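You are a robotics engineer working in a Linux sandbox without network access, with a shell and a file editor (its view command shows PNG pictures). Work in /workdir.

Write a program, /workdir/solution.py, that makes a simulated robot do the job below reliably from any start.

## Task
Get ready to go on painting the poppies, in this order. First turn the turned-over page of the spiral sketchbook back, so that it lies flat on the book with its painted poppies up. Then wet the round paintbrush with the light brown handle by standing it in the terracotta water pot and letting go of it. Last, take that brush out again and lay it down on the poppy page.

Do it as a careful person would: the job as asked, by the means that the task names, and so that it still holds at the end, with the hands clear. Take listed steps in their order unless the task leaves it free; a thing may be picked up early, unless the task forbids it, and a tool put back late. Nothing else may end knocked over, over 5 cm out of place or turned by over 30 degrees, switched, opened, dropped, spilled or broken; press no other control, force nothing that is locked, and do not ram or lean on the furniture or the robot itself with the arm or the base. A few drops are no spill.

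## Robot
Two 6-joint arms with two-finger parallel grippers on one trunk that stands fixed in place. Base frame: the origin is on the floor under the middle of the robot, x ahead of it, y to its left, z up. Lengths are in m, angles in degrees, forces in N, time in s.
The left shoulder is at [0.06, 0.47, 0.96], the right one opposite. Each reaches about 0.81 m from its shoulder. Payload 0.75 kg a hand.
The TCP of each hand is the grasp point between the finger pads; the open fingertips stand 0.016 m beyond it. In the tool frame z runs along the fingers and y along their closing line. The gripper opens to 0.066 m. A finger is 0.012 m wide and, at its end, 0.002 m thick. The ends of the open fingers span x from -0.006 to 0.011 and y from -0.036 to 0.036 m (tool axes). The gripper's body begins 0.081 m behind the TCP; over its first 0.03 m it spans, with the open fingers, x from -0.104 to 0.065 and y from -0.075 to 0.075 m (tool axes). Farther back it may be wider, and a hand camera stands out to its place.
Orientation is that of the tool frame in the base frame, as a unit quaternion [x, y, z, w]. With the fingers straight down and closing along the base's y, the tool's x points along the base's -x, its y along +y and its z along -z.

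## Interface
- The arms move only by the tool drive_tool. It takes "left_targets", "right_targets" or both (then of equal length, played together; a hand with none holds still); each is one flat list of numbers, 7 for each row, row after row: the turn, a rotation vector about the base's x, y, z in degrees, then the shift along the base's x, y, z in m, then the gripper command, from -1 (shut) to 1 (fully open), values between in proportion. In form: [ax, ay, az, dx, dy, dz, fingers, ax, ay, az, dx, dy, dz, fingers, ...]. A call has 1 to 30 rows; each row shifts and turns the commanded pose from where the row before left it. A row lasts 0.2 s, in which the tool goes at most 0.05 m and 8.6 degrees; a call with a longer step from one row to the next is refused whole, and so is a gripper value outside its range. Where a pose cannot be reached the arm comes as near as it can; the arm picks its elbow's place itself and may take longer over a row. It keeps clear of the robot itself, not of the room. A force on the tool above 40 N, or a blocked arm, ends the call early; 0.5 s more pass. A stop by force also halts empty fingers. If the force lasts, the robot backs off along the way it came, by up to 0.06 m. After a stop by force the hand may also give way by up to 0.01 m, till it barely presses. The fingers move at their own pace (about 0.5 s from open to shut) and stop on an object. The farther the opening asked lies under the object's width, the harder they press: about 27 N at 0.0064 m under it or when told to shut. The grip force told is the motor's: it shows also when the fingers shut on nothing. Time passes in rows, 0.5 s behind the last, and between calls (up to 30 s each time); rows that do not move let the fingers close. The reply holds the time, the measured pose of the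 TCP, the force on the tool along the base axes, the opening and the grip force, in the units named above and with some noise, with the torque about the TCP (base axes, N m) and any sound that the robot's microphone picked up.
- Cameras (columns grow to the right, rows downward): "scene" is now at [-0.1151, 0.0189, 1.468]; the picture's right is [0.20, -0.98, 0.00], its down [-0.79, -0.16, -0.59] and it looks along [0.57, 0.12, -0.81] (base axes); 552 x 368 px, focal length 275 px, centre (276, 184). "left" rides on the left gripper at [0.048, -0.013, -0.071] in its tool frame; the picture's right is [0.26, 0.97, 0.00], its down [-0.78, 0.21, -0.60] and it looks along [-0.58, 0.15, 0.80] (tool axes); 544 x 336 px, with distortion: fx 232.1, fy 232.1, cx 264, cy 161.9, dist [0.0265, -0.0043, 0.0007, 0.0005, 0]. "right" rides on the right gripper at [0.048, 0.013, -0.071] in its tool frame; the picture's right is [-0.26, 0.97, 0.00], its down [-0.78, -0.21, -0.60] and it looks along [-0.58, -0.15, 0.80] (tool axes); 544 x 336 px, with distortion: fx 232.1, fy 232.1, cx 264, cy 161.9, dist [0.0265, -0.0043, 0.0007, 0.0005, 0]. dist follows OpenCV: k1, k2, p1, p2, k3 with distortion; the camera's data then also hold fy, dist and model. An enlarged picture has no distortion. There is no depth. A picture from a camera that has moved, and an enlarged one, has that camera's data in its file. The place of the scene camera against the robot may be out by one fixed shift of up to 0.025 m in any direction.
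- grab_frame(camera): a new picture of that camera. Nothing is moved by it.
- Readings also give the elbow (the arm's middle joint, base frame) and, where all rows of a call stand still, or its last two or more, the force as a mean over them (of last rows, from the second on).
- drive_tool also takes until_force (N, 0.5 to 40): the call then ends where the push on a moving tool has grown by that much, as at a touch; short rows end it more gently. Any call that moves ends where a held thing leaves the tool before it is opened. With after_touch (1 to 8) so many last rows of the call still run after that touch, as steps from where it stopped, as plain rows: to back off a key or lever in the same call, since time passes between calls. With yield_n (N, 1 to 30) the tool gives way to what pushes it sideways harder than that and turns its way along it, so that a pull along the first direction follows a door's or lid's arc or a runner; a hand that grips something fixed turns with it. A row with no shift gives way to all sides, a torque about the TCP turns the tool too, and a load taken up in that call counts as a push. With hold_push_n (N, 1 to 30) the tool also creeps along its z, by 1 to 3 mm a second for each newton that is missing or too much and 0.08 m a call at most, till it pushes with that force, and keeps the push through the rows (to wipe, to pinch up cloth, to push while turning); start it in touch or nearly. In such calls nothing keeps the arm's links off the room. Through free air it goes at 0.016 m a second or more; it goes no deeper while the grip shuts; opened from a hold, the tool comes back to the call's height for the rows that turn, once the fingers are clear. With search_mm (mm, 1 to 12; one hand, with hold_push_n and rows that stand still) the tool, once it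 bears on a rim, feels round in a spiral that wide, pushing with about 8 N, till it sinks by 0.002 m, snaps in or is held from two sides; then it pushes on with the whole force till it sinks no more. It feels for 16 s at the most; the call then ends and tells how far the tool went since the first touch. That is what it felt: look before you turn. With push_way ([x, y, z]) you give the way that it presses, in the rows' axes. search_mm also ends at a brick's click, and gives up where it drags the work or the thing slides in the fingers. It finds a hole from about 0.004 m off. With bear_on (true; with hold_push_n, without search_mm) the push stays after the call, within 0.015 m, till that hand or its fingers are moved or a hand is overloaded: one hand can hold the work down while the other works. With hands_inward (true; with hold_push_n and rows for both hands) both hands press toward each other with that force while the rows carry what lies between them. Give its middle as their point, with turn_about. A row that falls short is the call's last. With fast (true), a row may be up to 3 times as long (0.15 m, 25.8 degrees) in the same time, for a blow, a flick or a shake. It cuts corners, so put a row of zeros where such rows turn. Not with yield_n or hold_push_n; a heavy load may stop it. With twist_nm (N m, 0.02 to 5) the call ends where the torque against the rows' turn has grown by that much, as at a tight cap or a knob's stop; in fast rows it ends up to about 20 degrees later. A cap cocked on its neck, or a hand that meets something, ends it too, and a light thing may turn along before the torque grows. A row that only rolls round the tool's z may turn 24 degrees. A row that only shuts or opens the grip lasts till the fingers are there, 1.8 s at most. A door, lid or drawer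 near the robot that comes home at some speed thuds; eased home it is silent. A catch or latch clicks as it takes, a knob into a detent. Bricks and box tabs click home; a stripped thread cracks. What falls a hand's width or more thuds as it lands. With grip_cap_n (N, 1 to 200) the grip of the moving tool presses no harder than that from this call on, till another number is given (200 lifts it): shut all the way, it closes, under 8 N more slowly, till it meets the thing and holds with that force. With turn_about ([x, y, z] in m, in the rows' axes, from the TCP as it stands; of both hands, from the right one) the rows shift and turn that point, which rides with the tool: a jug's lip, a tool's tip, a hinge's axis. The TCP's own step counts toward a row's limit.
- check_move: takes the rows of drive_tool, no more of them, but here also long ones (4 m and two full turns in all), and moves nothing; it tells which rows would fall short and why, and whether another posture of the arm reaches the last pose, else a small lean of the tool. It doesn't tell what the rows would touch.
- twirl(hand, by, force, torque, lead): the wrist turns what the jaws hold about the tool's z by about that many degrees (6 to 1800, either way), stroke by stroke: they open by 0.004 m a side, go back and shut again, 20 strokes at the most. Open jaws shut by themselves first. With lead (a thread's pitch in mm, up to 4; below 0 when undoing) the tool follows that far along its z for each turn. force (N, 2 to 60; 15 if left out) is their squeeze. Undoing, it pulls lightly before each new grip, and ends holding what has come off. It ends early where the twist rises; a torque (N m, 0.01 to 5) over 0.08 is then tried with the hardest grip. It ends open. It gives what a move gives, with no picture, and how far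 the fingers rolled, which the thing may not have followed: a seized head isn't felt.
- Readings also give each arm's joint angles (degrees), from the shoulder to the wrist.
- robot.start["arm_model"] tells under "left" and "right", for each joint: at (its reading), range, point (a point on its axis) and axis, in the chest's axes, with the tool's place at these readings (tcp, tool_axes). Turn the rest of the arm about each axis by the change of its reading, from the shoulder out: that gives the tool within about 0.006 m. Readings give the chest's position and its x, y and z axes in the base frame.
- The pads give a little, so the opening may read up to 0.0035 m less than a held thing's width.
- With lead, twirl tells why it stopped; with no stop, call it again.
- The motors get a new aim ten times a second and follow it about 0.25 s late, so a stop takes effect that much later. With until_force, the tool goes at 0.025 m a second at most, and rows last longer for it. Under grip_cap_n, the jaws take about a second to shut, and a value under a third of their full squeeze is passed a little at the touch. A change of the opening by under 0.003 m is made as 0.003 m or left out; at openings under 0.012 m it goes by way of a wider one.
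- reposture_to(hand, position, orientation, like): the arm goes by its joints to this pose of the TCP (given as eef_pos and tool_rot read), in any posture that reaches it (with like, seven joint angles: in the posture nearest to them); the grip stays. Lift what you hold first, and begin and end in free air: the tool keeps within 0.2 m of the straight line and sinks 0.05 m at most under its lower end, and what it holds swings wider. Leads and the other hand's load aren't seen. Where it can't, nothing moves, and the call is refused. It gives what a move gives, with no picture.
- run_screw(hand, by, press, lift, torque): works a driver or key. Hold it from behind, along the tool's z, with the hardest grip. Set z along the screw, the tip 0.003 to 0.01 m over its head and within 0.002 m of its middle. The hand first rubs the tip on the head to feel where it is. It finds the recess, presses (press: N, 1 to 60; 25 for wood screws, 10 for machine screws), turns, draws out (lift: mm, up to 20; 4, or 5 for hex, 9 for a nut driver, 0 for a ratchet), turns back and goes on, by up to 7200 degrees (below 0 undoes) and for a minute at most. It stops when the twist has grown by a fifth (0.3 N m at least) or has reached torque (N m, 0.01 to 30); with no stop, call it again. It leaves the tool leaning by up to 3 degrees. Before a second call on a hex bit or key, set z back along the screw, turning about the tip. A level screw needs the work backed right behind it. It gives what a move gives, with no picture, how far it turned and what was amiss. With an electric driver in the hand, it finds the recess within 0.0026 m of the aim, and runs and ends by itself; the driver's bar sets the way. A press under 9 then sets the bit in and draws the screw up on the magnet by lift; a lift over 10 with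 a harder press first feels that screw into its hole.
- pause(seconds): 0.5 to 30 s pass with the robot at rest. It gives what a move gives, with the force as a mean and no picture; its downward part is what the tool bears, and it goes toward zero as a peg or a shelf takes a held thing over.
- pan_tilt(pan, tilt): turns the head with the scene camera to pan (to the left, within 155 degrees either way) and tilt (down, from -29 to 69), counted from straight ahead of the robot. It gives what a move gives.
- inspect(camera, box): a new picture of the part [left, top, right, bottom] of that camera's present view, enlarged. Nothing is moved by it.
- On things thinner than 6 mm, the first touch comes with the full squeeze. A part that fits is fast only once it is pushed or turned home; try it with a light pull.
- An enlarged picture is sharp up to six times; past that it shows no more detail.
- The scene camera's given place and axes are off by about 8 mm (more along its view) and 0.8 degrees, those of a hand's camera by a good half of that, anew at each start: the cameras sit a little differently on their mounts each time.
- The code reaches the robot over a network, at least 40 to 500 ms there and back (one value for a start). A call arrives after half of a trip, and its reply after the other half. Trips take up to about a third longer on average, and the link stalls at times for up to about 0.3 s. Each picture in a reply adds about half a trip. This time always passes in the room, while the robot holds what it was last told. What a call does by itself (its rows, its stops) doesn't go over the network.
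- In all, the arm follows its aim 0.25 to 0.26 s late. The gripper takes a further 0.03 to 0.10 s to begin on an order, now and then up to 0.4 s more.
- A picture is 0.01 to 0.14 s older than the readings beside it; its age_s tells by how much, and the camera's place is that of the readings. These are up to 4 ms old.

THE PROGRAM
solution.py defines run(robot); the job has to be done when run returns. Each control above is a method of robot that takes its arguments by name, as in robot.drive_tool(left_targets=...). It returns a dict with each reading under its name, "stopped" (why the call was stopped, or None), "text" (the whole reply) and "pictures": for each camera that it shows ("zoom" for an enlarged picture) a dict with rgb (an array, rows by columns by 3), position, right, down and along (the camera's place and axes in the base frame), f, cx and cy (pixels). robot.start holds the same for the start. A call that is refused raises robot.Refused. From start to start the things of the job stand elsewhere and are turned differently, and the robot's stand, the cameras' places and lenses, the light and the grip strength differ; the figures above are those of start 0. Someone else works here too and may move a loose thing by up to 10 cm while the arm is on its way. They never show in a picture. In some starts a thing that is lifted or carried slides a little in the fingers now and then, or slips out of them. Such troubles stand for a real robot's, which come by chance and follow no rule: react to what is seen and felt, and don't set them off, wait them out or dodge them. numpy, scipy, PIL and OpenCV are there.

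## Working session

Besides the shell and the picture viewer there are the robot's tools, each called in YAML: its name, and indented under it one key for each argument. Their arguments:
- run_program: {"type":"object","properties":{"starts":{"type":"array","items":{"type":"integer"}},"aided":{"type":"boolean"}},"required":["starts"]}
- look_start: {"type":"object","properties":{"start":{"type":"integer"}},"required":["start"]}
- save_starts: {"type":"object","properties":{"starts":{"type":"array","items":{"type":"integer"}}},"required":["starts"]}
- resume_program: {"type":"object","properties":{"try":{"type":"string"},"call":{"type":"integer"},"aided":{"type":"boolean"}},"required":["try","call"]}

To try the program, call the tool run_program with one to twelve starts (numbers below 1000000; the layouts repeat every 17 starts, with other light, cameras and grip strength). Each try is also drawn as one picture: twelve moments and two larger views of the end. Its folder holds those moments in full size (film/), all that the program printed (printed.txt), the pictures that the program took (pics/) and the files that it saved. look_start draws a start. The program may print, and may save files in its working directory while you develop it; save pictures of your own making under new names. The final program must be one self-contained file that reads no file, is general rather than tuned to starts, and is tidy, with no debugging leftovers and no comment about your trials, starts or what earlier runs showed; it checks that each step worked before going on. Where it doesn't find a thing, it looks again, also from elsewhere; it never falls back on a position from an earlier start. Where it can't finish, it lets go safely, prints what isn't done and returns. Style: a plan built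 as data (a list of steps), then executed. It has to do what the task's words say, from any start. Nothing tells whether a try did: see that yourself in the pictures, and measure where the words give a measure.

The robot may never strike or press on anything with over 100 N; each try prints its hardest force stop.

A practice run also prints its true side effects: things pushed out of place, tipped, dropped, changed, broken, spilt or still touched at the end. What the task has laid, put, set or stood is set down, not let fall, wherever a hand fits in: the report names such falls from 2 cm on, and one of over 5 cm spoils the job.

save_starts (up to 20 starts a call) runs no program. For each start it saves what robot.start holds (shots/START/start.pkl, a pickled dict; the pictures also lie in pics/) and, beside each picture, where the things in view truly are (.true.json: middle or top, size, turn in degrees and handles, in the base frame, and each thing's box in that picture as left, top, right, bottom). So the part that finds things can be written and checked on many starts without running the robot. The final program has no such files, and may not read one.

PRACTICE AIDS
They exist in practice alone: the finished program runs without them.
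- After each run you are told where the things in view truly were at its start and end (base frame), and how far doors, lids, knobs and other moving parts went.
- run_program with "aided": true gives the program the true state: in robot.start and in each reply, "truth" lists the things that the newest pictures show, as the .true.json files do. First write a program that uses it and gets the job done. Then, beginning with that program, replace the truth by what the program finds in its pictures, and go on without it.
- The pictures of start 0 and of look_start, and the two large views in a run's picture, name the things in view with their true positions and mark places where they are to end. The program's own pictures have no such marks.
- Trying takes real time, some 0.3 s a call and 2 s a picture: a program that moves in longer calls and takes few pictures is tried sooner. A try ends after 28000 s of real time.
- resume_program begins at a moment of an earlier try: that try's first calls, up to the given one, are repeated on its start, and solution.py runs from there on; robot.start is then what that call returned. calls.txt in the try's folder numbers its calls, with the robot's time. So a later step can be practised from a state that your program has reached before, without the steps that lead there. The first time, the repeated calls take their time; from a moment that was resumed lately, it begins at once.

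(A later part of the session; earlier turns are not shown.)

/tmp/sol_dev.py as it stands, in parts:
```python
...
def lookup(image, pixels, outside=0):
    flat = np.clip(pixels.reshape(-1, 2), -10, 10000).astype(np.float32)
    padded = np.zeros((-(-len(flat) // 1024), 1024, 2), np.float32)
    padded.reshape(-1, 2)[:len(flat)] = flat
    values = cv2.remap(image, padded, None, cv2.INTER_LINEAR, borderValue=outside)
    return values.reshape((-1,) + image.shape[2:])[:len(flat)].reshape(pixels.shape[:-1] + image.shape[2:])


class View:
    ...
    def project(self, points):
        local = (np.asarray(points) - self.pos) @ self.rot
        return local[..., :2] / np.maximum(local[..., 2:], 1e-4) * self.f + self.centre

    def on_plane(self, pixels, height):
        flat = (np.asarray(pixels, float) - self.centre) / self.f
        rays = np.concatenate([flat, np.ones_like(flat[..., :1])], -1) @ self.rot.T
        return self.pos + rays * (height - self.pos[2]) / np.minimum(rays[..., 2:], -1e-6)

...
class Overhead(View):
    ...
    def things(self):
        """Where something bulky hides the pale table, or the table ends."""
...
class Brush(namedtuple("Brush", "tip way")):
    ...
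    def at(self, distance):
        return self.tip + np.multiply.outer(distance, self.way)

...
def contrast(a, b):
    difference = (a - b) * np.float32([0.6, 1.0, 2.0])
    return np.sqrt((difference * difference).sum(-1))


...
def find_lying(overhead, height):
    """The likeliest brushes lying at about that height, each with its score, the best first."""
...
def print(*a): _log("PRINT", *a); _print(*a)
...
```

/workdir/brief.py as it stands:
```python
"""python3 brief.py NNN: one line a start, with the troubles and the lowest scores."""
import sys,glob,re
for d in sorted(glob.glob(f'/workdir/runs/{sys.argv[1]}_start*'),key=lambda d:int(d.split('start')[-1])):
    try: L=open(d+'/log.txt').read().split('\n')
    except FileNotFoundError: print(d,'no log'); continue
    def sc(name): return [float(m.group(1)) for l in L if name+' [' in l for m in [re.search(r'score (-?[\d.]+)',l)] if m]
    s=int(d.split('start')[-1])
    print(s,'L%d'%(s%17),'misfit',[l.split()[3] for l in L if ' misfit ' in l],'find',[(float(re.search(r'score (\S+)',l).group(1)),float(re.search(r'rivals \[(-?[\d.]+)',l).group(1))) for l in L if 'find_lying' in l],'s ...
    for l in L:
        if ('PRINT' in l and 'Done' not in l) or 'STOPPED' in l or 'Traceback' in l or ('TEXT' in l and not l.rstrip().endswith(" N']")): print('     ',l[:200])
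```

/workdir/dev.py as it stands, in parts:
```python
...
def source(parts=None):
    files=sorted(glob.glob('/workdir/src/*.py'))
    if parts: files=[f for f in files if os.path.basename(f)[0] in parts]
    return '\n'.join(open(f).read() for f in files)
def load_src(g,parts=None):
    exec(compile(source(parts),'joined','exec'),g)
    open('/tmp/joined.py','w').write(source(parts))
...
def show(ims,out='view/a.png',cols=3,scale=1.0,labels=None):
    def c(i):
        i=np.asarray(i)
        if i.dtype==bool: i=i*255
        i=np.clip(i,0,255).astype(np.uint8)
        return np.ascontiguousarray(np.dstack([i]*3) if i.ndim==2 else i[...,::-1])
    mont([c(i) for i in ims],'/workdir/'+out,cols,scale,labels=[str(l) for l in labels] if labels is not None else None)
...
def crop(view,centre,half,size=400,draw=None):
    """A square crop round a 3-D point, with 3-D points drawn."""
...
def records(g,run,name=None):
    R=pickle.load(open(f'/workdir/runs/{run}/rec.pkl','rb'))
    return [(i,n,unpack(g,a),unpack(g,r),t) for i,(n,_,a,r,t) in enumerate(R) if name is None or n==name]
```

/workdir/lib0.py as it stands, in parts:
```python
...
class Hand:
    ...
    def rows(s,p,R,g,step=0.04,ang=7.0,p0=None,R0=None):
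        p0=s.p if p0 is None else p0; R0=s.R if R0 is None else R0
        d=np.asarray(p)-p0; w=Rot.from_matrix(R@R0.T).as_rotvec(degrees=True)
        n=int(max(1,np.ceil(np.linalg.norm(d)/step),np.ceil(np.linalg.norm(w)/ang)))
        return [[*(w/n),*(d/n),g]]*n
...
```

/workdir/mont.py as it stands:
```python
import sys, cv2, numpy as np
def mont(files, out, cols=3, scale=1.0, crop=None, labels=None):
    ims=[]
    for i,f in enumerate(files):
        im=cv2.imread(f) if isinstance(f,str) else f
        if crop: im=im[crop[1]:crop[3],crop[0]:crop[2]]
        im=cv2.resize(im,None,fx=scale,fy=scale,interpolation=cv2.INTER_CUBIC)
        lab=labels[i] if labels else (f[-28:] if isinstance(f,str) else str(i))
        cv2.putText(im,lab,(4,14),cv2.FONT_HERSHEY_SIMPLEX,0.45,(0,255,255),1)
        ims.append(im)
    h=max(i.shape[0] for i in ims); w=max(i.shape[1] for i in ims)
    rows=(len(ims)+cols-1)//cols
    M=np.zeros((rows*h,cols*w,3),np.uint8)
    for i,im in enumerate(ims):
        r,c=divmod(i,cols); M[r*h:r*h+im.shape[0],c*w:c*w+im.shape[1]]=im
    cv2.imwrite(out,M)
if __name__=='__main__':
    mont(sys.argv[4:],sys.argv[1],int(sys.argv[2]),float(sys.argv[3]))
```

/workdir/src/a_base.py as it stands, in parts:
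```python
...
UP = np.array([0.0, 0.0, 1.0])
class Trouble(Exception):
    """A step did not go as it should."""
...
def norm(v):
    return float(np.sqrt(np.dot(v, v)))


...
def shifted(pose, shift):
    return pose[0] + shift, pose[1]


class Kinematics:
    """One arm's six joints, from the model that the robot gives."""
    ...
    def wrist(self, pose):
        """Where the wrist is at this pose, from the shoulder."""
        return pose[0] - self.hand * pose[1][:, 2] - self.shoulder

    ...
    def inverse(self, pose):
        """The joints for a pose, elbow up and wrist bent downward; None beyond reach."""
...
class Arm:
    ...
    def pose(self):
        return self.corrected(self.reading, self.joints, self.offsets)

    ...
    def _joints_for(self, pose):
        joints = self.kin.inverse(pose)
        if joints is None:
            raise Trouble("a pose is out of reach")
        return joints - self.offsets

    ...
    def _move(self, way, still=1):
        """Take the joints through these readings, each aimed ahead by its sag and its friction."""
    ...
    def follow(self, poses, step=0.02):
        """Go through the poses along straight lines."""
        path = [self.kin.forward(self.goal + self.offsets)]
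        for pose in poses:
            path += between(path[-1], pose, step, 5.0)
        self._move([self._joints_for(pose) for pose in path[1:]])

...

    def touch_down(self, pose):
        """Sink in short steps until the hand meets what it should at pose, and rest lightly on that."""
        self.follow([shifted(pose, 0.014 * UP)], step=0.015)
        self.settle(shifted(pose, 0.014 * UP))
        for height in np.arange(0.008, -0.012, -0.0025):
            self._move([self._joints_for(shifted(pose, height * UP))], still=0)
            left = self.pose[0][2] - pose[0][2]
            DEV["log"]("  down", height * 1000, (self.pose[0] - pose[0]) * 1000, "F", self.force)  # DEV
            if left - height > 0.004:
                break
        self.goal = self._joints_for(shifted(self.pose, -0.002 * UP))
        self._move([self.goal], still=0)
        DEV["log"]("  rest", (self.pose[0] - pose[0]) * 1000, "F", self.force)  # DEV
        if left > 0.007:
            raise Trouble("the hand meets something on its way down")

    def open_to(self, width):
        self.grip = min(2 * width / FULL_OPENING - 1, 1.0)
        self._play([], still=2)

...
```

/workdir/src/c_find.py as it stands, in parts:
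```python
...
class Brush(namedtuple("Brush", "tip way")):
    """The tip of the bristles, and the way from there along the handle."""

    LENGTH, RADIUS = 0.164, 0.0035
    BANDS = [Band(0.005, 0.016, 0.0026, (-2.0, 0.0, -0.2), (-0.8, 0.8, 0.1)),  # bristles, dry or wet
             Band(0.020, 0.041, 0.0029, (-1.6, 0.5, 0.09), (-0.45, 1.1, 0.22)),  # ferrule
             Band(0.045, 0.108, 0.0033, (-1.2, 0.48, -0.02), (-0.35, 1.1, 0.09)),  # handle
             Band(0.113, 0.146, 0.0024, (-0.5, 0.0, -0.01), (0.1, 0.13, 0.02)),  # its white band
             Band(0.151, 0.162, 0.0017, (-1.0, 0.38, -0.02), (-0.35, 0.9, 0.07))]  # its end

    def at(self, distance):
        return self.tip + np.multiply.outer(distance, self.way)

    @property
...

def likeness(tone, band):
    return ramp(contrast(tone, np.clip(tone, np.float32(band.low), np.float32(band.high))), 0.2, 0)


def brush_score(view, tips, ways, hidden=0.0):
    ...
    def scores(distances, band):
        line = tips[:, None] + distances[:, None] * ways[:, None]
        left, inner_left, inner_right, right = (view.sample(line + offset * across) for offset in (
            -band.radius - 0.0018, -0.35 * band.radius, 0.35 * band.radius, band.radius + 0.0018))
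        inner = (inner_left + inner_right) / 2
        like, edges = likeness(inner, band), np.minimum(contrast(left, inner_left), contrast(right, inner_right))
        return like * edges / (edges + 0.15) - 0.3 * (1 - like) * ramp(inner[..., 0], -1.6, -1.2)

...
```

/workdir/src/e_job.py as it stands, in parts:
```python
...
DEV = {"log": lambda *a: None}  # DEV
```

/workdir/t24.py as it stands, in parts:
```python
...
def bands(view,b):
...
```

```bash
cd /workdir; python3 brief.py 019 | cut -c1-260; for s in 107 108; do echo "--- $s"; grep -B24 'PRINT Could' runs/019_start$s/log.txt | cut -c1-170; done
```

```text
107 L5 misfit ['0.2471'] find [(0.616, 0.224), (0.626, 0.247), (0.484, 0.291)] stand [0.667, 0.691] held [1.003, 0.301, 0.821, 0.708, 0.191, 0.223] w ['5.7', '3.4', '3.3']
       238.5 #165 PRINT Could not lay the brush on the poppy page: the hand meets something on its way down
108 L6 misfit ['0.2632'] find [(0.595, 0.384), (0.596, 0.36), (0.6, 0.36), (0.538, 0.357)] stand [0.717, 0.727] held [0.898, 0.255, 0.541, 0.541, 0.218] w ['5.9', '3.5', '3.1']
       158.7 #81  PRINT Could not lay the brush ready to be taken by its handle: the hand meets something on its way down
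110 L8 misfit ['0.2727'] find [(0.573, 0.283), (0.574, 0.281), (0.492, 0.273)] stand [0.694, 0.716] held [0.362, 0.47, 0.77, 0.71, 0.41] w ['3.5', '3.5', '3.2']
111 L9 misfit ['0.2610'] find [(0.666, 0.269), (0.667, 0.273), (0.591, 0.316)] stand [0.717, 0.707] held [0.812, 0.619, 0.702, 0.6, 0.122] w ['5.0', '3.4', '2.9']
113 L11 misfit ['0.2997'] find [(0.539, 0.276), (0.544, 0.259), (0.318, 0.261), (0.332, 0.304), (0.237, 0.237), (0.22, 0.187), (0.435, 0.268)] stand [0.7, 0.75] held [0.504, 0.591, 0.704, 0.62, 0.104] w ['3.3', '3.4', '2.9']
114 L12 misfit ['0.2679'] find [(0.59, 0.172), (0.592, 0.188), (0.422, 0.191)] stand [0.728, 0.638] held [0.735, 0.481, 0.737, 0.642, 0.215] w ['5.4', '3.8', '3.2']
116 L14 misfit ['0.2499'] find [(0.618, 0.232), (0.622, 0.341), (0.492, 0.252)] stand [0.684, 0.718] held [0.841, 0.738, 0.787, 0.642, 0.019] w ['5.6', '3.2', '3.2']
117 L15 misfit ['0.2854'] find [(0.526, 0.241), (0.536, 0.266), (0.332, 0.262), (0.279, 0.279), (0.227, 0.194), (0.278, 0.255), (0.6, 0.337)] stand [0.716, 0.72] held [0.694, 0.093, 0.751, 0.669, 0.175] w ['5.9', '3.7', '3.3']
--- 107
 218.9 #150   r open_to 30 -> 30.0
 220.7 #151   r follow miss [ 1.1  0.8 -0.1] w 30.0 F [ 4.  -1.   5.9]
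 220.7 #151   r settle miss [ 1.1  0.8 -0.1] turn 0.4 lead [ 0.1  1.1  0.6 -0.2 -0.2  0.2] q [  7.  19. 106.  30.  45. -78.]
 221.9 #152     TRUTH round paintbrush [0.475, -0.384, 0.816] -43.0 43 
 221.9 #152   r open_to 0 -> 3.3
 225.3 #153     TRUTH round paintbrush [0.495, -0.346, 0.931] -44.0 43 
 225.3 #153   r follow miss [ 2.1  0.9 -3.5] w 3.3 F [-1.8 -0.3 -9.7]
 225.3 #154     TRUTH round paintbrush [0.495, -0.346, 0.932] -44.0 43 
 225.3 #155 fit_held [31] mid [60.   0.5 30. ] az -180.0 el -21.6 score 0.708 [-1.4 -2.  -0.7  0.5]
 225.3 #155 == lay the brush on the poppy page
 231.4 #156     TRUTH round paintbrush [0.535, -0.077, 0.847] 90.0 90 
 232.4 #157     TRUTH round paintbrush [0.534, -0.078, 0.843] 90.0 90 
 232.4 #157   r settle miss [1.7 0.  0.4] turn 0.2 lead [-0.1  1.6 -0.9  0.2  0.2 -0. ] q [  49.   41.   72.  -19.   56. -125.]
 232.4 #159 fit_held [32] mid [49.  -0.4 48.5] az -180.0 el -41.3 score 0.191 [-19.6  -0.    1.5  -1. ]
 232.4 #160 find_book [33] hinge [489.5  18.3 760.3] yaw -61.3 ang 0.0 [0.49, 0.67, 0.51, 0.67, 0.0, 0.0] 
 232.4 #161 find_pot [34] foot [ 470.7 -398.4  749.3] [0.55, 0.58, 0.26] 
 235.8 #162     TRUTH round paintbrush [0.533, -0.08, 0.782] 90.0 89 
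 235.8 #162   r follow miss [2.7 2.1 4.8] w 3.3 F [0.7 2.5 5.4]
 236.8 #163     TRUTH round paintbrush [0.537, -0.078, 0.787] 90.0 90 
 236.8 #163   r settle miss [-0.9 -0.4 -0.2] turn 0.2 lead [-0.2  0.8 -0.6  0.2  0.2 -0.2] q [  48.   46.   73.  -21.   50. -123.]
 237.7 #164     TRUTH round paintbrush [0.538, -0.076, 0.786] 90.0 90 
 237.7 #164   down 8.0000 [ 1.9  1.7 12.6] F [4.8 4.6 4.4]
 238.5 #165     TRUTH round paintbrush [0.539, -0.077, 0.785] 90.0 90 
 238.5 #165   rest [ 3.2  0.8 11.1] F [-3.6 -3.6  3.7]
 238.5 #165 PRINT Could not lay the brush on the poppy page: the hand meets something on its way down
--- 108
 105.8 #52      TRUTH poppy page [0.589, -0.081, 0.779] None None 6.8
 107.0 #53      TRUTH poppy page [0.589, -0.081, 0.781] None None 8.0
 108.2 #54      TRUTH poppy page [0.588, -0.081, 0.784] None None 9.5
 108.2 #54    r settle miss [-0.2 -0.4 -0.9] turn 0.2 lead [-0.  -1.4  0.5  0.2  0.2 -0.5] q [  47.   36.  113. -131.   36.   40.]
 111.1 #55      TRUTH poppy page [0.589, -0.083, 0.765] None None -0.0
 111.1 #55      HEARD heard: thud
 111.1 #55    r follow miss [-1.1 -1.2 -1.9] w 65.9 F [  8.5   9.7 -11.6]
 112.7 #56    r follow miss [ 0.4 -2.1 -1.7] w 65.9 F [  8.9   9.6 -12.4]
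 120.1 #58    r open_to 66 -> 65.9
 128.6 #66  find_book [9] hinge [531.7  24.1 762.2] yaw -61.1 ang 0.0 [0.0, 0.83, 0.0, 0.0, 0.0, 0.0] 
 128.6 #66  find_pot [10] foot [ 575.2 -422.4  751.2] [0.94, 0.18, 0.13] 
 128.6 #66  find_lying [11] mid [ 649.8 -281.3  754.7] az -0.0 el 0.0 score 0.596 rivals [0.36, 0.291] 
 128.6 #67  fit_standing [12] mid [ 558.1 -388.6  836. ] az 128.8 el 67.2 score 0.037 
 128.6 #67  fit_lying [13] mid [ 650.  -281.3  754.7] az -0.0 el 0.0 score 0.596 
 128.6 #67  == lay the brush ready to be taken by its handle
 138.8 #68    r open_to 66 -> 65.9
 146.1 #70    r settle miss [-0.2 -2.1 -1.7] turn 0.4 lead [-0.1  1.7 -0.9  0.2  0.2 -0.2] q [20. 50. 50. -6. 71. 22.]
 146.1 #71  find_pot [14] foot [ 575.  -422.5  751.2] [0.94, 0.94, 0.14] 
 146.1 #73  fit_lying [15] mid [ 649.6 -281.9  754.7] az 0.6 el 0.0 score 1.180 
 150.1 #74    r open_to 22 -> 22.2
 152.1 #75    r follow miss [1.7 1.6 4.8] w 22.2 F [5.6 1.6 5.1]
 156.7 #79    r settle miss [-2.8  0.2 -5.9] turn 0.7 lead [-0.3  1.1 -1.2 -0.2  0.6 -0.4] q [20. 56. 54. -7. 62. 22.]
 157.7 #80    down 8.0000 [ 4.3  0.3 15.5] F [4.8 1.8 5.1]
 158.7 #81    rest [ 5.4  0.1 14.7] F [-13.3  -3.9   3.8]
 158.7 #81  PRINT Could not lay the brush ready to be taken by its handle: the hand meets something on its way down
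```

```bash
cd /workdir && cat t27.py; for s in 107 108 110 111 113 114 116 117; do python3 t27.py runs/019_start$s | head -8 | cut -c1-150; done 2>&1 | head -70
```

```text
from dev import *
import sys
load_src(globals())
np.set_printoptions(precision=2,suppress=True,linewidth=200)
rows=[]
for run in sys.argv[1:]:
    st,L=pickle.load(open(f'runs/{run}/lag.pkl','rb'))
    kins={s:Kinematics(st,s) for s in ('left','right')}
    for side,t,before,aims,reading,joints,force,width in L:
        if len(aims)<3: continue
        k=kins[side]; Q=[k.inverse(a) for a in aims[-3:]]
        if any(q is None for q in Q): continue
        q=k.inverse(reading); 
        if q is None: continue
        d=Q[-1]-Q[-2]; lag=Q[-1]-q
        wrist=reading[0]-k.hand*reading[1][:,2]
        w=np.hypot(*(wrist-k.shoulder)[:2]); tcp=np.hypot(*(reading[0]-k.shoulder)[:2])
        el=0.306*sin(q[1]+11.3)
        rows.append((run,side,t,d,lag,w,tcp,q,el))
for j in range(6):
    for sg in (-1,1):
        R=[r for r in rows if sg*r[3][j]>0.25 and abs(r[4][j])<5]
        X=np.array([[1,r[5],r[6]-r[5],r[8]] for r in R]); y=np.array([r[4][j] for r in R])
        out=[]
        for cols in ([0],[0,1],[0,1,2],[0,1,2,3]):
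            c=np.linalg.lstsq(X[:,cols],y,rcond=None)[0]; out.append('%s sd %.2f'%(c,np.std(y-X[:,cols]@c)))
        print(j,sg,len(R),' | '.join(out))
for j in (1,2):
  for run in sys.argv[1:]:
    for sg in (-1,1):
        print(j,run,sg,[(round(float(r[5]),2),round(float(r[4][j]),1)) for r in sorted(rows,key=lambda r:r[5]) if r[0]==run and sg*r[3][j]>0.25][::2])
Traceback (most recent call last):
  File "/workdir/t27.py", line 7, in <module>
    st,L=pickle.load(open(f'runs/{run}/lag.pkl','rb'))
                     ~~~~^^^^^^^^^^^^^^^^^^^^^^^^^^^^
FileNotFoundError: [Errno 2] No such file or directory: 'runs/runs/019_start107/lag.pkl'
Traceback (most recent call last):
  File "/workdir/t27.py", line 7, in <module>
    st,L=pickle.load(open(f'runs/{run}/lag.pkl','rb'))
                     ~~~~^^^^^^^^^^^^^^^^^^^^^^^^^^^^
FileNotFoundError: [Errno 2] No such file or directory: 'runs/runs/019_start108/lag.pkl'
Traceback (most recent call last):
  File "/workdir/t27.py", line 7, in <module>
    st,L=pickle.load(open(f'runs/{run}/lag.pkl','rb'))
                     ~~~~^^^^^^^^^^^^^^^^^^^^^^^^^^^^
FileNotFoundError: [Errno 2] No such file or directory: 'runs/runs/019_start110/lag.pkl'
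Traceback (most recent call last):
  File "/workdir/t27.py", line 7, in <module>
    st,L=pickle.load(open(f'runs/{run}/lag.pkl','rb'))
                     ~~~~^^^^^^^^^^^^^^^^^^^^^^^^^^^^
FileNotFoundError: [Errno 2] No such file or directory: 'runs/runs/019_start111/lag.pkl'
Traceback (most recent call last):
  File "/workdir/t27.py", line 7, in <module>
    st,L=pickle.load(open(f'runs/{run}/lag.pkl','rb'))
                     ~~~~^^^^^^^^^^^^^^^^^^^^^^^^^^^^
FileNotFoundError: [Errno 2] No such file or directory: 'runs/runs/019_start113/lag.pkl'
Traceback (most recent call last):
  File "/workdir/t27.py", line 7, in <module>
    st,L=pickle.load(open(f'runs/{run}/lag.pkl','rb'))
                     ~~~~^^^^^^^^^^^^^^^^^^^^^^^^^^^^
FileNotFoundError: [Errno 2] No such file or directory: 'runs/runs/019_start114/lag.pkl'
Traceback (most recent call last):
  File "/workdir/t27.py", line 7, in <module>
    st,L=pickle.load(open(f'runs/{run}/lag.pkl','rb'))
                     ~~~~^^^^^^^^^^^^^^^^^^^^^^^^^^^^
FileNotFoundError: [Errno 2] No such file or directory: 'runs/runs/019_start116/lag.pkl'
Traceback (most recent call last):
  File "/workdir/t27.py", line 7, in <module>
    st,L=pickle.load(open(f'runs/{run}/lag.pkl','rb'))
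                     ~~~~^^^^^^^^^^^^^^^^^^^^^^^^^^^^
FileNotFoundError: [Errno 2] No such file or directory: 'runs/runs/019_start117/lag.pkl'
```

```bash
cd /workdir && cat > t29.py <<'EOF'
"""Per run: the joints' lag beyond the sag model, moving up and down (right arm)."""
from dev import *
import sys,glob
load_src(globals())
np.set_printoptions(precision=2,suppress=True,linewidth=200)
for d in sorted(sum((glob.glob(f'runs/{a}_start*') for a in sys.argv[1:]),[])):
    st,L=pickle.load(open(d+'/lag.pkl','rb'))
    k=Kinematics(st,'right'); rows=[]
    for side,t,before,aims,reading,joints,force,width in L:
        if len(aims)<3 or side!='right': continue
        Q=[k.inverse(a) for a in aims[-3:]]
        q=k.inverse(reading)
        if any(x is None for x in Q) or q is None: continue
        lever=norm(k.wrist(reading)[:2])
        rows.append((Q[-1]-Q[-2],Q[-1]-q+[0,0.45+2.3*lever,0.35,0,0,0]))
    out=[]
    for j in range(6):
        m=[np.median([r[1][j] for r in rows if sg*r[0][j]>0.25] or [np.nan]) for sg in (1,-1)]
        out.append('%.2f/%+.2f'%((m[0]-m[1])/2,(m[0]+m[1])/2))
    print(d[5:],' '.join(out))
EOF
python3 t29.py 016 017 019
```

```text
016_start10 0.18/+0.00 1.11/+0.26 0.60/-0.19 0.33/+0.20 0.12/+0.18 0.38/-0.07
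016_start13 0.24/+0.14 1.19/-0.12 0.52/+0.31 -0.01/-0.07 0.11/-0.02 0.22/-0.02
016_start7 0.15/-0.02 1.13/-0.05 0.39/+0.24 0.28/-0.09 0.12/+0.07 0.41/+0.04
017_start101 0.12/-0.02 1.34/-0.12 0.19/+0.02 0.16/+0.07 0.18/+0.05 0.17/-0.01
017_start102 0.15/-0.11 1.06/+0.25 0.52/-0.04 0.08/-0.07 0.27/+0.25 0.17/-0.21
017_start103 0.11/-0.05 1.12/+0.20 0.60/-0.16 -0.01/+0.01 0.18/+0.18 0.26/-0.23
017_start104 0.06/-0.10 1.13/+0.13 0.42/+0.07 -0.15/-0.21 0.12/-0.04 0.40/-0.24
017_start105 0.10/+0.15 1.23/+0.14 0.54/-0.15 -0.10/-0.15 0.14/+0.14 0.19/+0.24
017_start106 0.18/-0.04 1.07/-0.01 0.30/+0.03 0.15/-0.05 0.22/+0.03 0.27/+0.04
019_start107 0.12/+0.01 1.01/+0.30 0.36/-0.20 0.01/+0.01 0.21/+0.10 0.23/-0.12
019_start108 0.07/-0.04 1.25/+0.12 0.33/-0.19 0.07/-0.15 0.12/+0.14 0.28/+0.18
019_start110 0.20/+0.05 1.04/+0.04 0.51/+0.22 0.13/+0.01 0.35/-0.07 0.22/+0.02
019_start111 0.07/-0.03 1.13/+0.07 0.43/-0.07 0.16/-0.08 0.34/+0.01 0.24/-0.13
019_start113 0.20/+0.02 1.15/+0.04 0.53/-0.01 0.24/+0.07 0.27/+0.05 0.33/+0.01
019_start114 0.21/+0.07 1.06/+0.16 0.55/-0.03 0.07/-0.02 0.10/-0.04 -0.01/-0.11
019_start116 0.17/-0.01 1.11/+0.05 0.53/+0.10 0.10/-0.37 0.14/-0.00 0.24/+0.11
019_start117 0.10/-0.05 1.08/+0.11 0.56/-0.16 0.15/+0.14 0.35/+0.16 0.15/-0.15
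```

```bash
cd /workdir && cat > t30.py <<'EOF'
from dev import *
import sys
load_src(globals())
np.set_printoptions(precision=2,suppress=True,linewidth=200)
st,L=pickle.load(open(f'runs/{sys.argv[1]}/lag.pkl','rb'))
k=Kinematics(st,'right')
for side,t,before,aims,reading,joints,force,width in L:
    if side=='right' and float(sys.argv[2])<=t<=float(sys.argv[3]) and aims:
        a=k.inverse(aims[-1]); q=k.inverse(reading); lever=norm(k.wrist(reading)[:2])
        print('%.1f'%t,'aim',(a+[0,0.45+2.3*lever,0.35,0,0,0])[:5],'q',q[:5],'joints',joints[:5],'z %.1f'%(reading[0][2]*1000))
EOF
python3 t30.py 019_start108 140 159; python3 t30.py 019_start107 231 239
```

```text
144.9 aim [20.24 51.75 49.44 -6.8  70.77] q [20.27 49.95 50.33 -6.79 70.73] joints [20.3 49.9 50.4 -6.8 70.7] z 857.9
146.1 aim [19.94 52.37 49.09 -6.4  71.27] q [20.24 50.45 50.09 -6.52 70.74] joints [20.2 50.5 50.1 -6.5 70.7] z 854.0
152.1 aim [19.83 57.44 54.7  -6.9  61.51] q [19.96 56.07 54.41 -7.01 61.67] joints [20.  56.  54.5 -7.  61.7] z 776.5
153.3 aim [19.8  56.14 53.6  -6.5  61.87] q [19.98 56.11 53.75 -6.67 62.19] joints [20.  56.1 53.9 -6.7 62.1] z 779.2
154.4 aim [19.78 54.62 54.7  -6.51 61.51] q [19.95 55.49 55.25 -6.52 61.11] joints [20.  55.5 55.3 -6.6 61.1] z 778.0
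155.6 aim [19.75 55.82 53.6  -6.9  62.05] q [19.93 55.53 54.77 -6.65 61.49] joints [20.  55.5 54.9 -6.7 61.4] z 780.1
156.7 aim [19.73 56.83 52.98 -6.91 62.34] q [19.97 55.4  53.68 -7.04 61.98] joints [20.  55.5 53.6 -7.  62.1] z 787.2
157.7 aim [19.73 57.39 53.99 -6.93 60.86] q [19.94 55.76 53.91 -7.03 60.89] joints [19.9 55.8 53.8 -7.  61. ] z 782.8
158.7 aim [19.7  57.03 53.72 -7.24 60.41] q [19.96 55.95 53.73 -7.25 60.71] joints [19.9 55.9 53.9 -7.2 60.6] z 782.0
231.4 aim [ 48.81  41.94  70.59 -19.61  56.08] q [ 48.78  40.3   71.43 -19.5   56.29] joints [ 48.7  40.2  71.6 -19.5  56.2] z 852.7
232.4 aim [ 48.61  42.44  70.27 -19.21  56.56] q [ 48.75  40.7   71.45 -19.27  56.33] joints [ 48.7  40.6  71.5 -19.2  56.4] z 848.4
235.8 aim [ 48.45  47.56  73.67 -21.58  49.41] q [ 48.68  46.12  73.77 -21.48  49.49] joints [ 48.7  46.1  73.9 -21.5  49.4] z 788.3
236.8 aim [ 48.37  46.82  72.57 -21.18  49.91] q [ 48.53  46.16  72.69 -21.16  49.99] joints [ 48.5  46.1  72.8 -21.2  50. ] z 793.2
237.7 aim [ 48.37  47.7   73.33 -21.81  48.77] q [ 48.53  46.19  73.11 -21.54  48.76] joints [ 48.5  46.1  73.2 -21.6  48.7] z 791.6
238.5 aim [ 48.3   47.52  73.21 -21.8   48.33] q [ 48.37  46.38  73.07 -21.57  48.6 ] joints [ 48.3  46.3  73.2 -21.6  48.5] z 790.1
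```

```bash
cd /workdir && python3 - <<'EOF'
import glob,re,numpy as np
M=[];D=[]
for d in sorted(glob.glob('runs/01[679]_start*')):
    L=[l for l in open(d+'/log.txt') if 'TRUTH' not in l and 'TEXT' not in l]
    for i,l in enumerate(L):
        if 'down 8.0000' in l and 'follow miss' in L[i-2]:
            v=[float(x) for x in re.search(r'miss \[(.*?)\]',L[i-2]).group(1).split()]
            M.append(v)
            j=i
            while ' down ' in L[j+1]: j+=1
            D.append([float(x) for x in re.search(r'\[(.*?)\]',L[j]).group(1).split()])
M=np.array(M);D=np.array(D)
print(len(M),'horizontal',np.sort(np.hypot(M[:,0],M[:,1]))[-12:].round(1),'z',np.sort(M[:,2])[[0,1,2,-3,-2,-1]])
print('end horizontal',np.sort(np.hypot(D[:,0],D[:,1]))[-12:].round(1),'z',np.sort(D[:,2]))
EOF
```

```text
71 horizontal [2.6 2.6 2.6 2.7 2.9 3.  3.4 3.4 3.8 3.8 4.2 4.3] z [-4.3 -2.8 -2.7  6.1  6.4  6.4]
end horizontal [2.9 3.1 3.2 3.2 3.3 3.3 3.4 3.9 4.  4.2 4.3 5.2] z [-6.1 -5.6 -3.6 -2.9 -2.5 -1.8 -1.6 -1.3 -1.3 -1.2 -0.9 -0.7 -0.4 -0.4
 -0.4 -0.2 -0.1 -0.1 -0.1 -0.   0.1  0.1  0.1  0.2  0.2  0.2  0.3  0.3
  0.3  0.4  0.4  0.4  0.5  0.6  0.6  0.6  0.7  0.7  0.8  0.8  0.8  0.9
  1.   1.   1.   1.   1.1  1.1  1.1  1.2  1.4  1.4  1.4  1.4  1.5  1.5
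  1.5  1.7  1.8  1.9  2.   2.2  2.2  2.3  2.3  2.4  2.9  3.1  3.8 12.6
 15.5]
```

```bash
cd /workdir && python3 - <<'EOF'
p='src/a_base.py'; s=open(p).read()
a=s.index('    def touch_down'); b=s.index('    def open_to')
s=s[:a]+'''    def touch_down(self, pose):
        """Sink in short steps until the hand meets what it should at pose, and rest lightly on that."""
        aimed = 0.018
        self.follow([shifted(pose, aimed * UP)], step=0.015)
        heights = [np.inf, np.inf, self.pose[0][2] - pose[0][2]]
        while heights[-3] - heights[-1] > 0.0015 and heights[-1] > -0.012:
            aimed -= np.clip(heights[-1] - 0.007, 0.0025, 0.005)
            self._move([self._joints_for(shifted(pose, aimed * UP))], still=0)
            heights.append(self.pose[0][2] - pose[0][2])
            DEV["log"]("  down", aimed * 1000, (self.pose[0] - pose[0]) * 1000, "F", self.force)  # DEV
        self.goal = self._joints_for(shifted(pose, (aimed + 0.003) * UP))
        self._move([self.goal], still=0)
        DEV["log"]("  rest", (self.pose[0] - pose[0]) * 1000, "F", self.force)  # DEV
        if heights[-1] > 0.007:
            raise Trouble("the hand meets something on its way down")

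'''+s[b:]
open(p,'w').write(s)
EOF
cat dev.py t24.py; grep -n 'find_lying' runs/019_start113/log.txt runs/019_start117/log.txt runs/019_start108/log.txt | cut -c1-170
```

```text
"""Offline helpers: load the program's parts and the logged surveys."""
import pickle, time, types, glob, os
import numpy as np, cv2
from PIL import Image
from mont import mont
def source(parts=None):
    files=sorted(glob.glob('/workdir/src/*.py'))
    if parts: files=[f for f in files if os.path.basename(f)[0] in parts]
    return '\n'.join(open(f).read() for f in files)
def load_src(g,parts=None):
    exec(compile(source(parts),'joined','exec'),g)
    open('/tmp/joined.py','w').write(source(parts))
STARTS=[0,1,3,4,5,6,7,9,10,12,13,16]
def mkview(g,d):
    v=g['View'].__new__(g['View']); v.__dict__.update(d); return v
def survey(g,s,run='006'):
    d=pickle.load(open(f'/workdir/runs/{run}_start{s}/log.pkl','rb'))
    robot=types.SimpleNamespace(start=d['start'])
    arm=g['Arm'](robot,'right'); eyes=g['Eyes'](robot,arm); eyes.wide=mkview(g,d['wide'])
    tiles=[mkview(g,t) for t in d['tiles']]; hands=[(mkview(g,v),j,r) for v,j,r in d['hands']]
    truth={t['name']:t for t in d['start'].get('truth',[])} if isinstance(d['start'].get('truth'),list) else d['start'].get('truth')
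    return arm,eyes,tiles,hands,truth
def show(ims,out='view/a.png',cols=3,scale=1.0,labels=None):
    def c(i):
        i=np.asarray(i)
        if i.dtype==bool: i=i*255
        i=np.clip(i,0,255).astype(np.uint8)
        return np.ascontiguousarray(np.dstack([i]*3) if i.ndim==2 else i[...,::-1])
    mont([c(i) for i in ims],'/workdir/'+out,cols,scale,labels=[str(l) for l in labels] if labels is not None else None)
AREA=((0.25,1.15),(-0.75,0.35))
def calibrated(g,s):
    arm,eyes,tiles,hands,truth=survey(g,s)
    eyes.errors,h=pickle.load(open('/workdir/cal.pkl','rb'))[s]; arm.offsets=eyes.errors[:6]
    tiles=[eyes.place_scene(t) for t in tiles]; hv=[eyes.place_hand(v,j) for v,j,r in hands]
    return arm,eyes,tiles,hv,truth,h
def crop(view,centre,half,size=400,draw=None):
    """A square crop round a 3-D point, with 3-D points drawn."""
    c=view.project(np.array(centre)); r=half*view.f[0]/np.linalg.norm(np.array(centre)-view.pos); k=size/(2*r)
    M=np.array([[k,0,size/2-k*c[0]],[0,k,size/2-k*c[1]]])
    im=cv2.warpAffine(view.rgb,M,(size,size),flags=cv2.INTER_CUBIC)
    if draw is not None:
        for p in view.project(np.array(draw).reshape(-1,3)):
            q=(p*k+M[:,2]); cv2.circle(im,(int(q[0]*16),int(q[1]*16)),16,(0,255,0),-1,cv2.LINE_AA,4)
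    return im
def best_view(views,p):
    def m(v):
        q=v.project(np.array(p)); h,w=v.rgb.shape[:2]; return min(q[0],q[1],w-q[0],h-q[1])
    return max(views,key=m)
def unpack(g,x):
    if isinstance(x,tuple) and len(x) and isinstance(x[0],str):
        if x[0]=='View':
            v=g[x[1]].__new__(g[x[1]]); v.__dict__.update(x[2]); v.rgb=cv2.imdecode(x[3],-1)
            if x[1]=='Overhead':
                v.rgb=v.rgb.astype(np.float32); v.points=v.on_plane(np.indices(v.rgb.shape[:2])[::-1].transpose(1,2,0),v.height)
            return v
        if x[0]=='nt': return g[x[1]](*x[2])
        if x[0]=='tuple': return tuple(unpack(g,i) for i in x[1])
    if isinstance(x,list): return [unpack(g,i) for i in x]
    return x
def records(g,run,name=None):
    R=pickle.load(open(f'/workdir/runs/{run}/rec.pkl','rb'))
    return [(i,n,unpack(g,a),unpack(g,r),t) for i,(n,_,a,r,t) in enumerate(R) if name is None or n==name]
from dev import *
load_src(globals())
np.set_printoptions(precision=2,suppress=True,linewidth=200)
def bands(view,b):
    out=[]
    across=view.across(b.tip[None,None],b.way[None,None])
    for band in Brush.BANDS:
        d=np.linspace(band.start,band.end,2+int((band.end-band.start)/0.005)); line=b.at(d)[None]
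        l,il,ir,r=(view.sample(line+o*across) for o in (-band.radius-0.0018,-0.35*band.radius,0.35*band.radius,band.radius+0.0018))
        inner=(il+ir)/2; like=likeness(inner,band); e=np.minimum(contrast(l,il),contrast(r,ir))
        out.append('like %.2f edge %.2f tone %s'%(like.mean(),(e/(e+0.15)).mean(),np.median(inner[0],0)))
    return out
if __name__=='__main__':
  ims=[];lab=[]
  for i,n,a,r,t in records(globals(),'011_start13'):
    if i in (12,27,28,35,41):
        for v in a[0]:
            b=r[0]; print(i,type(v).__name__,'%.2f'%brush_score(v,b.tip[None],b.way[None])[0]); print('   '+'\n   '.join(bands(v,b)))
            ims.append(crop(v,b.middle,0.1,340,draw=b.at(np.array([0,.164])))); lab.append(i)
  show(ims,cols=4,labels=lab)
runs/019_start113/log.txt:20:  61.1 #38  find_lying [4] mid [ 599.5 -229.9  759.5] az 0.9 el 0.0 score 0.539 rivals [0.276, 0.172] 
runs/019_start113/log.txt:50: 122.5 #63  find_lying [11] mid [ 599.3 -229.8  759.5] az 0.9 el 0.0 score 0.544 rivals [0.259, 0.173] 
runs/019_start113/log.txt:197: 279.6 #183 find_lying [40] mid [542.1 -24.9 759.5] az -179.5 el 0.0 score 0.318 rivals [0.261, 0.174] 
runs/019_start113/log.txt:199: 288.6 #186 find_lying [42] mid [826.  -79.3 759.5] az 65.9 el 0.0 score 0.332 rivals [0.304, 0.115] 
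runs/019_start113/log.txt:201: 295.6 #189 find_lying [44] mid [ 925.6 -161.9  759.5] az -131.1 el 0.0 score 0.237 rivals [0.237, 0.193] 
runs/019_start113/log.txt:203: 303.2 #192 find_lying [46] mid [787.9 -17.1 759.5] az -178.1 el 0.0 score 0.220 rivals [0.187, 0.18] 
runs/019_start113/log.txt:205: 313.6 #195 find_lying [48] mid [522.   -3.4 759.5] az -179.6 el 0.0 score 0.435 rivals [0.268, 0.237] 
runs/019_start117/log.txt:20:  69.8 #38  find_lying [4] mid [ 597.9 -240.9  752.5] az -0.1 el 0.0 score 0.526 rivals [0.241, 0.165] 
runs/019_start117/log.txt:52: 141.9 #65  find_lying [11] mid [ 597.8 -241.   752.5] az -0.1 el 0.0 score 0.536 rivals [0.266, 0.214] 
runs/019_start117/log.txt:194: 327.0 #176 find_lying [38] mid [545.  -36.5 752.5] az -179.4 el 0.0 score 0.332 rivals [0.262, 0.181] 
runs/019_start117/log.txt:196: 339.0 #179 find_lying [40] mid [753.9 -84.8 752.5] az 77.4 el 0.0 score 0.279 rivals [0.279, 0.243] 
runs/019_start117/log.txt:198: 348.0 #182 find_lying [42] mid [ 866.7 -184.4  752.5] az -127.0 el 0.0 score 0.227 rivals [0.194, 0.148] 
runs/019_start117/log.txt:200: 356.3 #185 find_lying [44] mid [780.6 -35.3 752.5] az 179.7 el 0.0 score 0.278 rivals [0.255, 0.246] 
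runs/019_start117/log.txt:202: 367.0 #188 find_lying [46] mid [523.  -20.6 752.5] az -179.0 el 0.0 score 0.600 rivals [0.337, 0.296] 
runs/019_start108/log.txt:20:  62.0 #38  find_lying [4] mid [ 649.9 -281.3  754.7] az -0.0 el 0.0 score 0.595 rivals [0.384, 0.282] 
runs/019_start108/log.txt:52: 128.6 #66  find_lying [11] mid [ 649.8 -281.3  754.7] az -0.0 el 0.0 score 0.596 rivals [0.36, 0.291] 
runs/019_start108/log.txt:72: 172.6 #94  find_lying [18] mid [ 650.  -281.3  754.7] az -0.0 el 0.0 score 0.600 rivals [0.36, 0.302] 
runs/019_start108/log.txt:214: 344.9 #211 find_lying [45] mid [611.5 -89.8 754.7] az -164.4 el 0.0 score 0.538 rivals [0.357, 0.249] 
```

```bash
cd /workdir && cat > t31.py <<'EOF'
from t24 import *
ims=[];lab=[]
for run,idx,k in (('019_start113',40,0),('019_start117',38,0),('019_start108',4,1),('019_start113',42,0),('019_start117',46,0),('019_start117',46,1),('019_start108',45,0),('019_start113',48,0)):
    for i,n,a,r,t in records(globals(),run,'find_lying'):
        if i==idx:
            v=a[0]; b=r[k][0]
            print(run,i,k,'%.2f'%r[k][1],(b.middle*1000).round()); print('   '+'\n   '.join(bands(v,b)))
            ims.append(crop(v,b.middle,0.11,340,draw=b.at(np.array([0,.164])))); lab.append(f'{run[-3:]} {i} {r[k][1]:.2f}')
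show(ims,cols=4,labels=lab)
EOF
python3 t31.py
```

```text
019_start113 40 0 0.32 [542. -25. 760.]
   like 0.53 edge 0.76 tone [-0.68  0.49 -0.12]
   like 0.12 edge 0.63 tone [-0.2   0.33  0.03]
   like 0.95 edge 0.76 tone [-0.5   0.58 -0.01]
   like 0.99 edge 0.22 tone [ 0.04  0.05 -0.01]
   like 0.72 edge 0.67 tone [-0.37  0.36 -0.03]
019_start117 38 0 0.33 [545. -36. 752.]
   like 0.46 edge 0.76 tone [-0.64  0.48 -0.1 ]
   like 0.08 edge 0.54 tone [-0.16  0.29  0.02]
   like 0.97 edge 0.75 tone [-0.42  0.56 -0.01]
   like 0.99 edge 0.24 tone [ 0.03  0.04 -0.01]
   like 0.87 edge 0.70 tone [-0.4   0.38 -0.02]
019_start108 4 1 0.38 [1139.  102.  755.]
   like 1.00 edge 0.63 tone [-1.5   0.62  0.08]
   like 0.91 edge 0.64 tone [-0.77  0.71  0.08]
   like 1.00 edge 0.78 tone [-0.66  0.71  0.08]
   like 0.82 edge 0.32 tone [-0.08 -0.01  0.02]
   like 0.00 edge 0.19 tone [-0.09 -0.03 -0.  ]
019_start113 42 0 0.33 [826. -79. 760.]
   like 1.00 edge 0.43 tone [-1.45  0.19  0.01]
   like 0.92 edge 0.75 tone [-1.22  0.57  0.08]
   like 0.97 edge 0.68 tone [-1.14  0.57  0.08]
   like 0.00 edge 0.30 tone [-1.62  0.13  0.01]
   like 0.00 edge 0.11 tone [-1.62  0.09 -0.01]
019_start117 46 0 0.60 [523. -21. 752.]
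   like 0.90 edge 0.83 tone [-0.8   0.73 -0.1 ]
   like 1.00 edge 0.81 tone [-0.58  0.68  0.12]
   like 1.00 edge 0.81 tone [-0.61  0.72  0.04]
   like 0.82 edge 0.56 tone [-0.17  0.1   0.01]
   like 0.75 edge 0.68 tone [-0.41  0.4   0.01]
019_start117 46 1 0.34 [861. 243. 752.]
   like 0.75 edge 0.43 tone [-1.64  0.38  0.04]
   like 0.80 edge 0.57 tone [-0.55  0.68  0.07]
   like 0.95 edge 0.66 tone [-0.51  0.57  0.06]
   like 0.91 edge 0.37 tone [-0.14  0.09  0.01]
   like 0.59 edge 0.43 tone [-0.22  0.58  0.08]
019_start108 45 0 0.54 [611. -90. 755.]
   like 0.70 edge 0.72 tone [-0.74  0.62 -0.11]
   like 0.72 edge 0.72 tone [-0.35  0.53  0.09]
   like 1.00 edge 0.78 tone [-0.56  0.66  0.01]
   like 1.00 edge 0.39 tone [ 0.02  0.06 -0.01]
   like 1.00 edge 0.72 tone [-0.41  0.44 -0.01]
019_start113 48 0 0.44 [522.  -3. 760.]
   like 0.72 edge 0.80 tone [-0.73  0.55 -0.09]
   like 0.76 edge 0.78 tone [-0.47  0.53  0.07]
   like 1.00 edge 0.79 tone [-0.53  0.58  0.01]
   like 0.92 edge 0.34 tone [-0.07  0.07 -0.  ]
   like 0.34 edge 0.56 tone [-0.3   0.26 -0.02]
```

View /workdir/view/a.png

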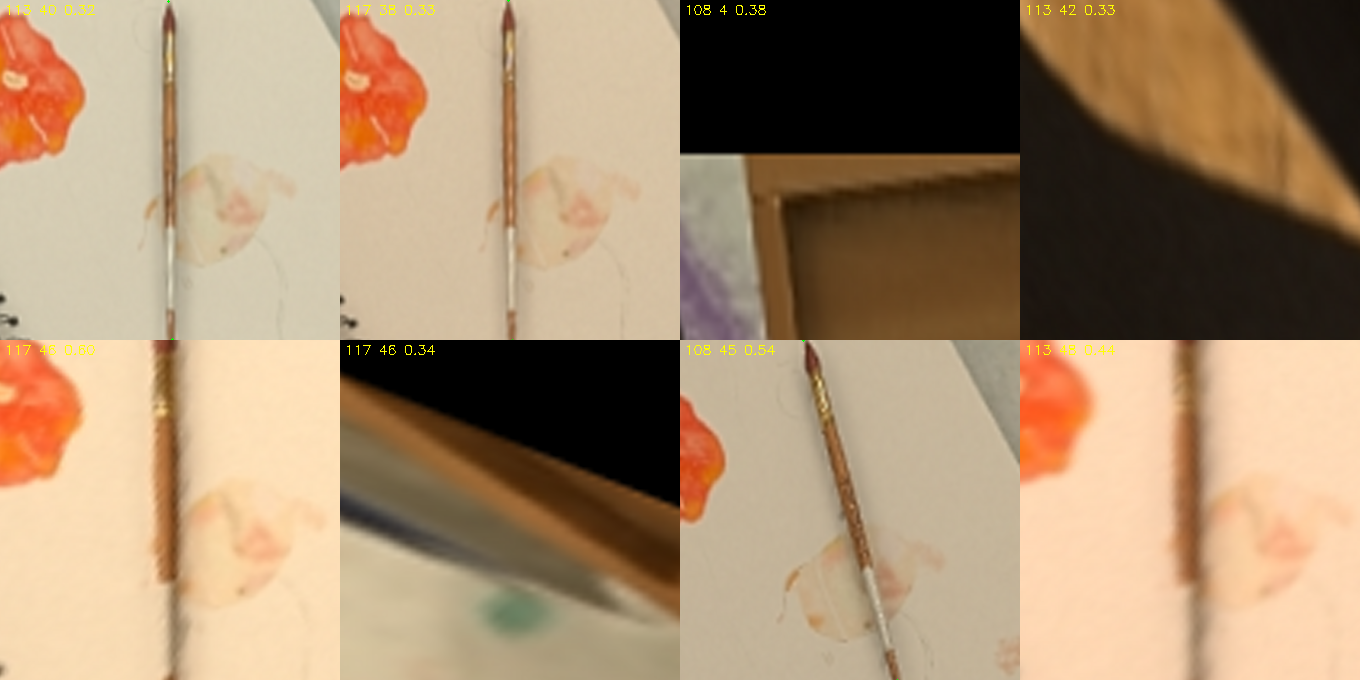

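```bash
cd /workdir && cat > t32.py <<'EOF'
"""find_lying on the recordings, for variants of the scoring."""
from dev import *
import sys
src=source()
V={'base':[],
 'edge':[("np.minimum(contrast(left, inner_left), contrast(right, inner_right))","np.minimum(contrast(left*W, inner_left*W), contrast(right*W, inner_right*W))"),("def likeness","W=np.float32([0.4,1,1])\ndef likeness")],
 'glint':[("(-1.6, 0.5, 0.09), (-0.45, 1.1, 0.22)","(-1.6, 0.35, 0.04), (-0.2, 1.1, 0.22)"),("(-2.0, 0.0, -0.2), (-0.8, 0.8, 0.1)","(-2.0, 0.0, -0.2), (-0.65, 0.8, 0.1)")],
}
V['both']=V['edge']+V['glint']
name=sys.argv[1]
for a,b in V[name]:
    assert a in src; src=src.replace(a,b)
exec(src,globals())
T=[];F=[]
for d in sorted(glob.glob('runs/01[69]_start*')):
    for i,n,a,r,t in records(globals(),d[5:],'find_lying'):
        c=np.array(t['round paintbrush']['centre']); v=a[0]
        c=v.on_plane(v.project(c),a[1])
        fits=find_lying(*a)
        tr=max([s for b,s in fits if norm((b.middle-c)[:2])<0.02] or [0]); fa=max([s for b,s in fits if norm((b.middle-c)[:2])>0.05] or [0])
        T.append(tr);F.append(fa)
np.set_printoptions(precision=2,linewidth=200)
print(name,'true',np.sort(T)[:22],'median %.2f'%np.median(T),'\n   false',np.sort(F)[::-1][:14])
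EOF
(python3 t32.py base; python3 t32.py edge) > /tmp/o1 & (python3 t32.py glint; python3 t32.py both) > /tmp/o2; wait; cat /tmp/o1 /tmp/o2
```

```text
base true [0.   0.   0.   0.   0.   0.   0.   0.32 0.33 0.42 0.44 0.49 0.49 0.49 0.53 0.53 0.54 0.54 0.54 0.54 0.55 0.57] median 0.56 
   false [0.38 0.37 0.36 0.36 0.36 0.36 0.35 0.35 0.34 0.34 0.34 0.34 0.33 0.32]
edge true [0.   0.   0.   0.   0.   0.   0.   0.29 0.31 0.4  0.4  0.45 0.46 0.47 0.48 0.49 0.49 0.5  0.5  0.51 0.52 0.52] median 0.52 
   false [0.33 0.33 0.32 0.32 0.32 0.32 0.31 0.31 0.31 0.31 0.31 0.31 0.29 0.27]
glint true [0.   0.   0.   0.   0.   0.   0.   0.44 0.45 0.52 0.54 0.56 0.57 0.57 0.57 0.57 0.58 0.58 0.59 0.6  0.61 0.61] median 0.61 
   false [0.43 0.4  0.4  0.4  0.4  0.39 0.38 0.38 0.37 0.37 0.37 0.37 0.37 0.36]
both true [0.   0.   0.   0.   0.   0.   0.   0.41 0.42 0.49 0.51 0.52 0.52 0.52 0.53 0.54 0.54 0.55 0.56 0.56 0.56 0.56] median 0.56 
   false [0.4  0.38 0.37 0.36 0.36 0.35 0.35 0.35 0.34 0.34 0.34 0.34 0.33 0.33]
```

```bash
cd /workdir && python3 - <<'EOF'
s=open('t32.py').read()
s=s.replace("name=sys.argv[1]","""V['clut']=V['glint']+[("    return sorted(fits, key=lambda fit: -fit[1])\\n\\n\\ndef fit_standing","    fits=[(b,s*(1-0.5*lookup(overhead.things.astype(np.float32), overhead.project(b.points),1).mean())) for b,s in fits]\\n    return sorted(fits, key=lambda fit: -fit[1])\\n\\n\\ndef fit_standing")]
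V['clut2']=V['clut']+V['edge']
name=sys.argv[1]""")
open('t32.py','w').write(s)
EOF
(python3 t32.py clut) > /tmp/o1 & (python3 t32.py clut2) > /tmp/o2; wait; cat /tmp/o1 /tmp/o2
```

```text
clut true [0.   0.   0.   0.   0.   0.   0.   0.44 0.45 0.49 0.52 0.54 0.56 0.57 0.57 0.57 0.57 0.58 0.59 0.6  0.61 0.61] median 0.61 
   false [0.3  0.3  0.3  0.3  0.27 0.27 0.27 0.26 0.25 0.25 0.25 0.25 0.25 0.25]
clut2 true [0.   0.   0.   0.   0.   0.   0.   0.41 0.42 0.47 0.49 0.51 0.52 0.52 0.52 0.53 0.54 0.54 0.55 0.56 0.56 0.56] median 0.56 
   false [0.29 0.29 0.29 0.28 0.26 0.26 0.25 0.25 0.24 0.24 0.24 0.24 0.24 0.23]
```

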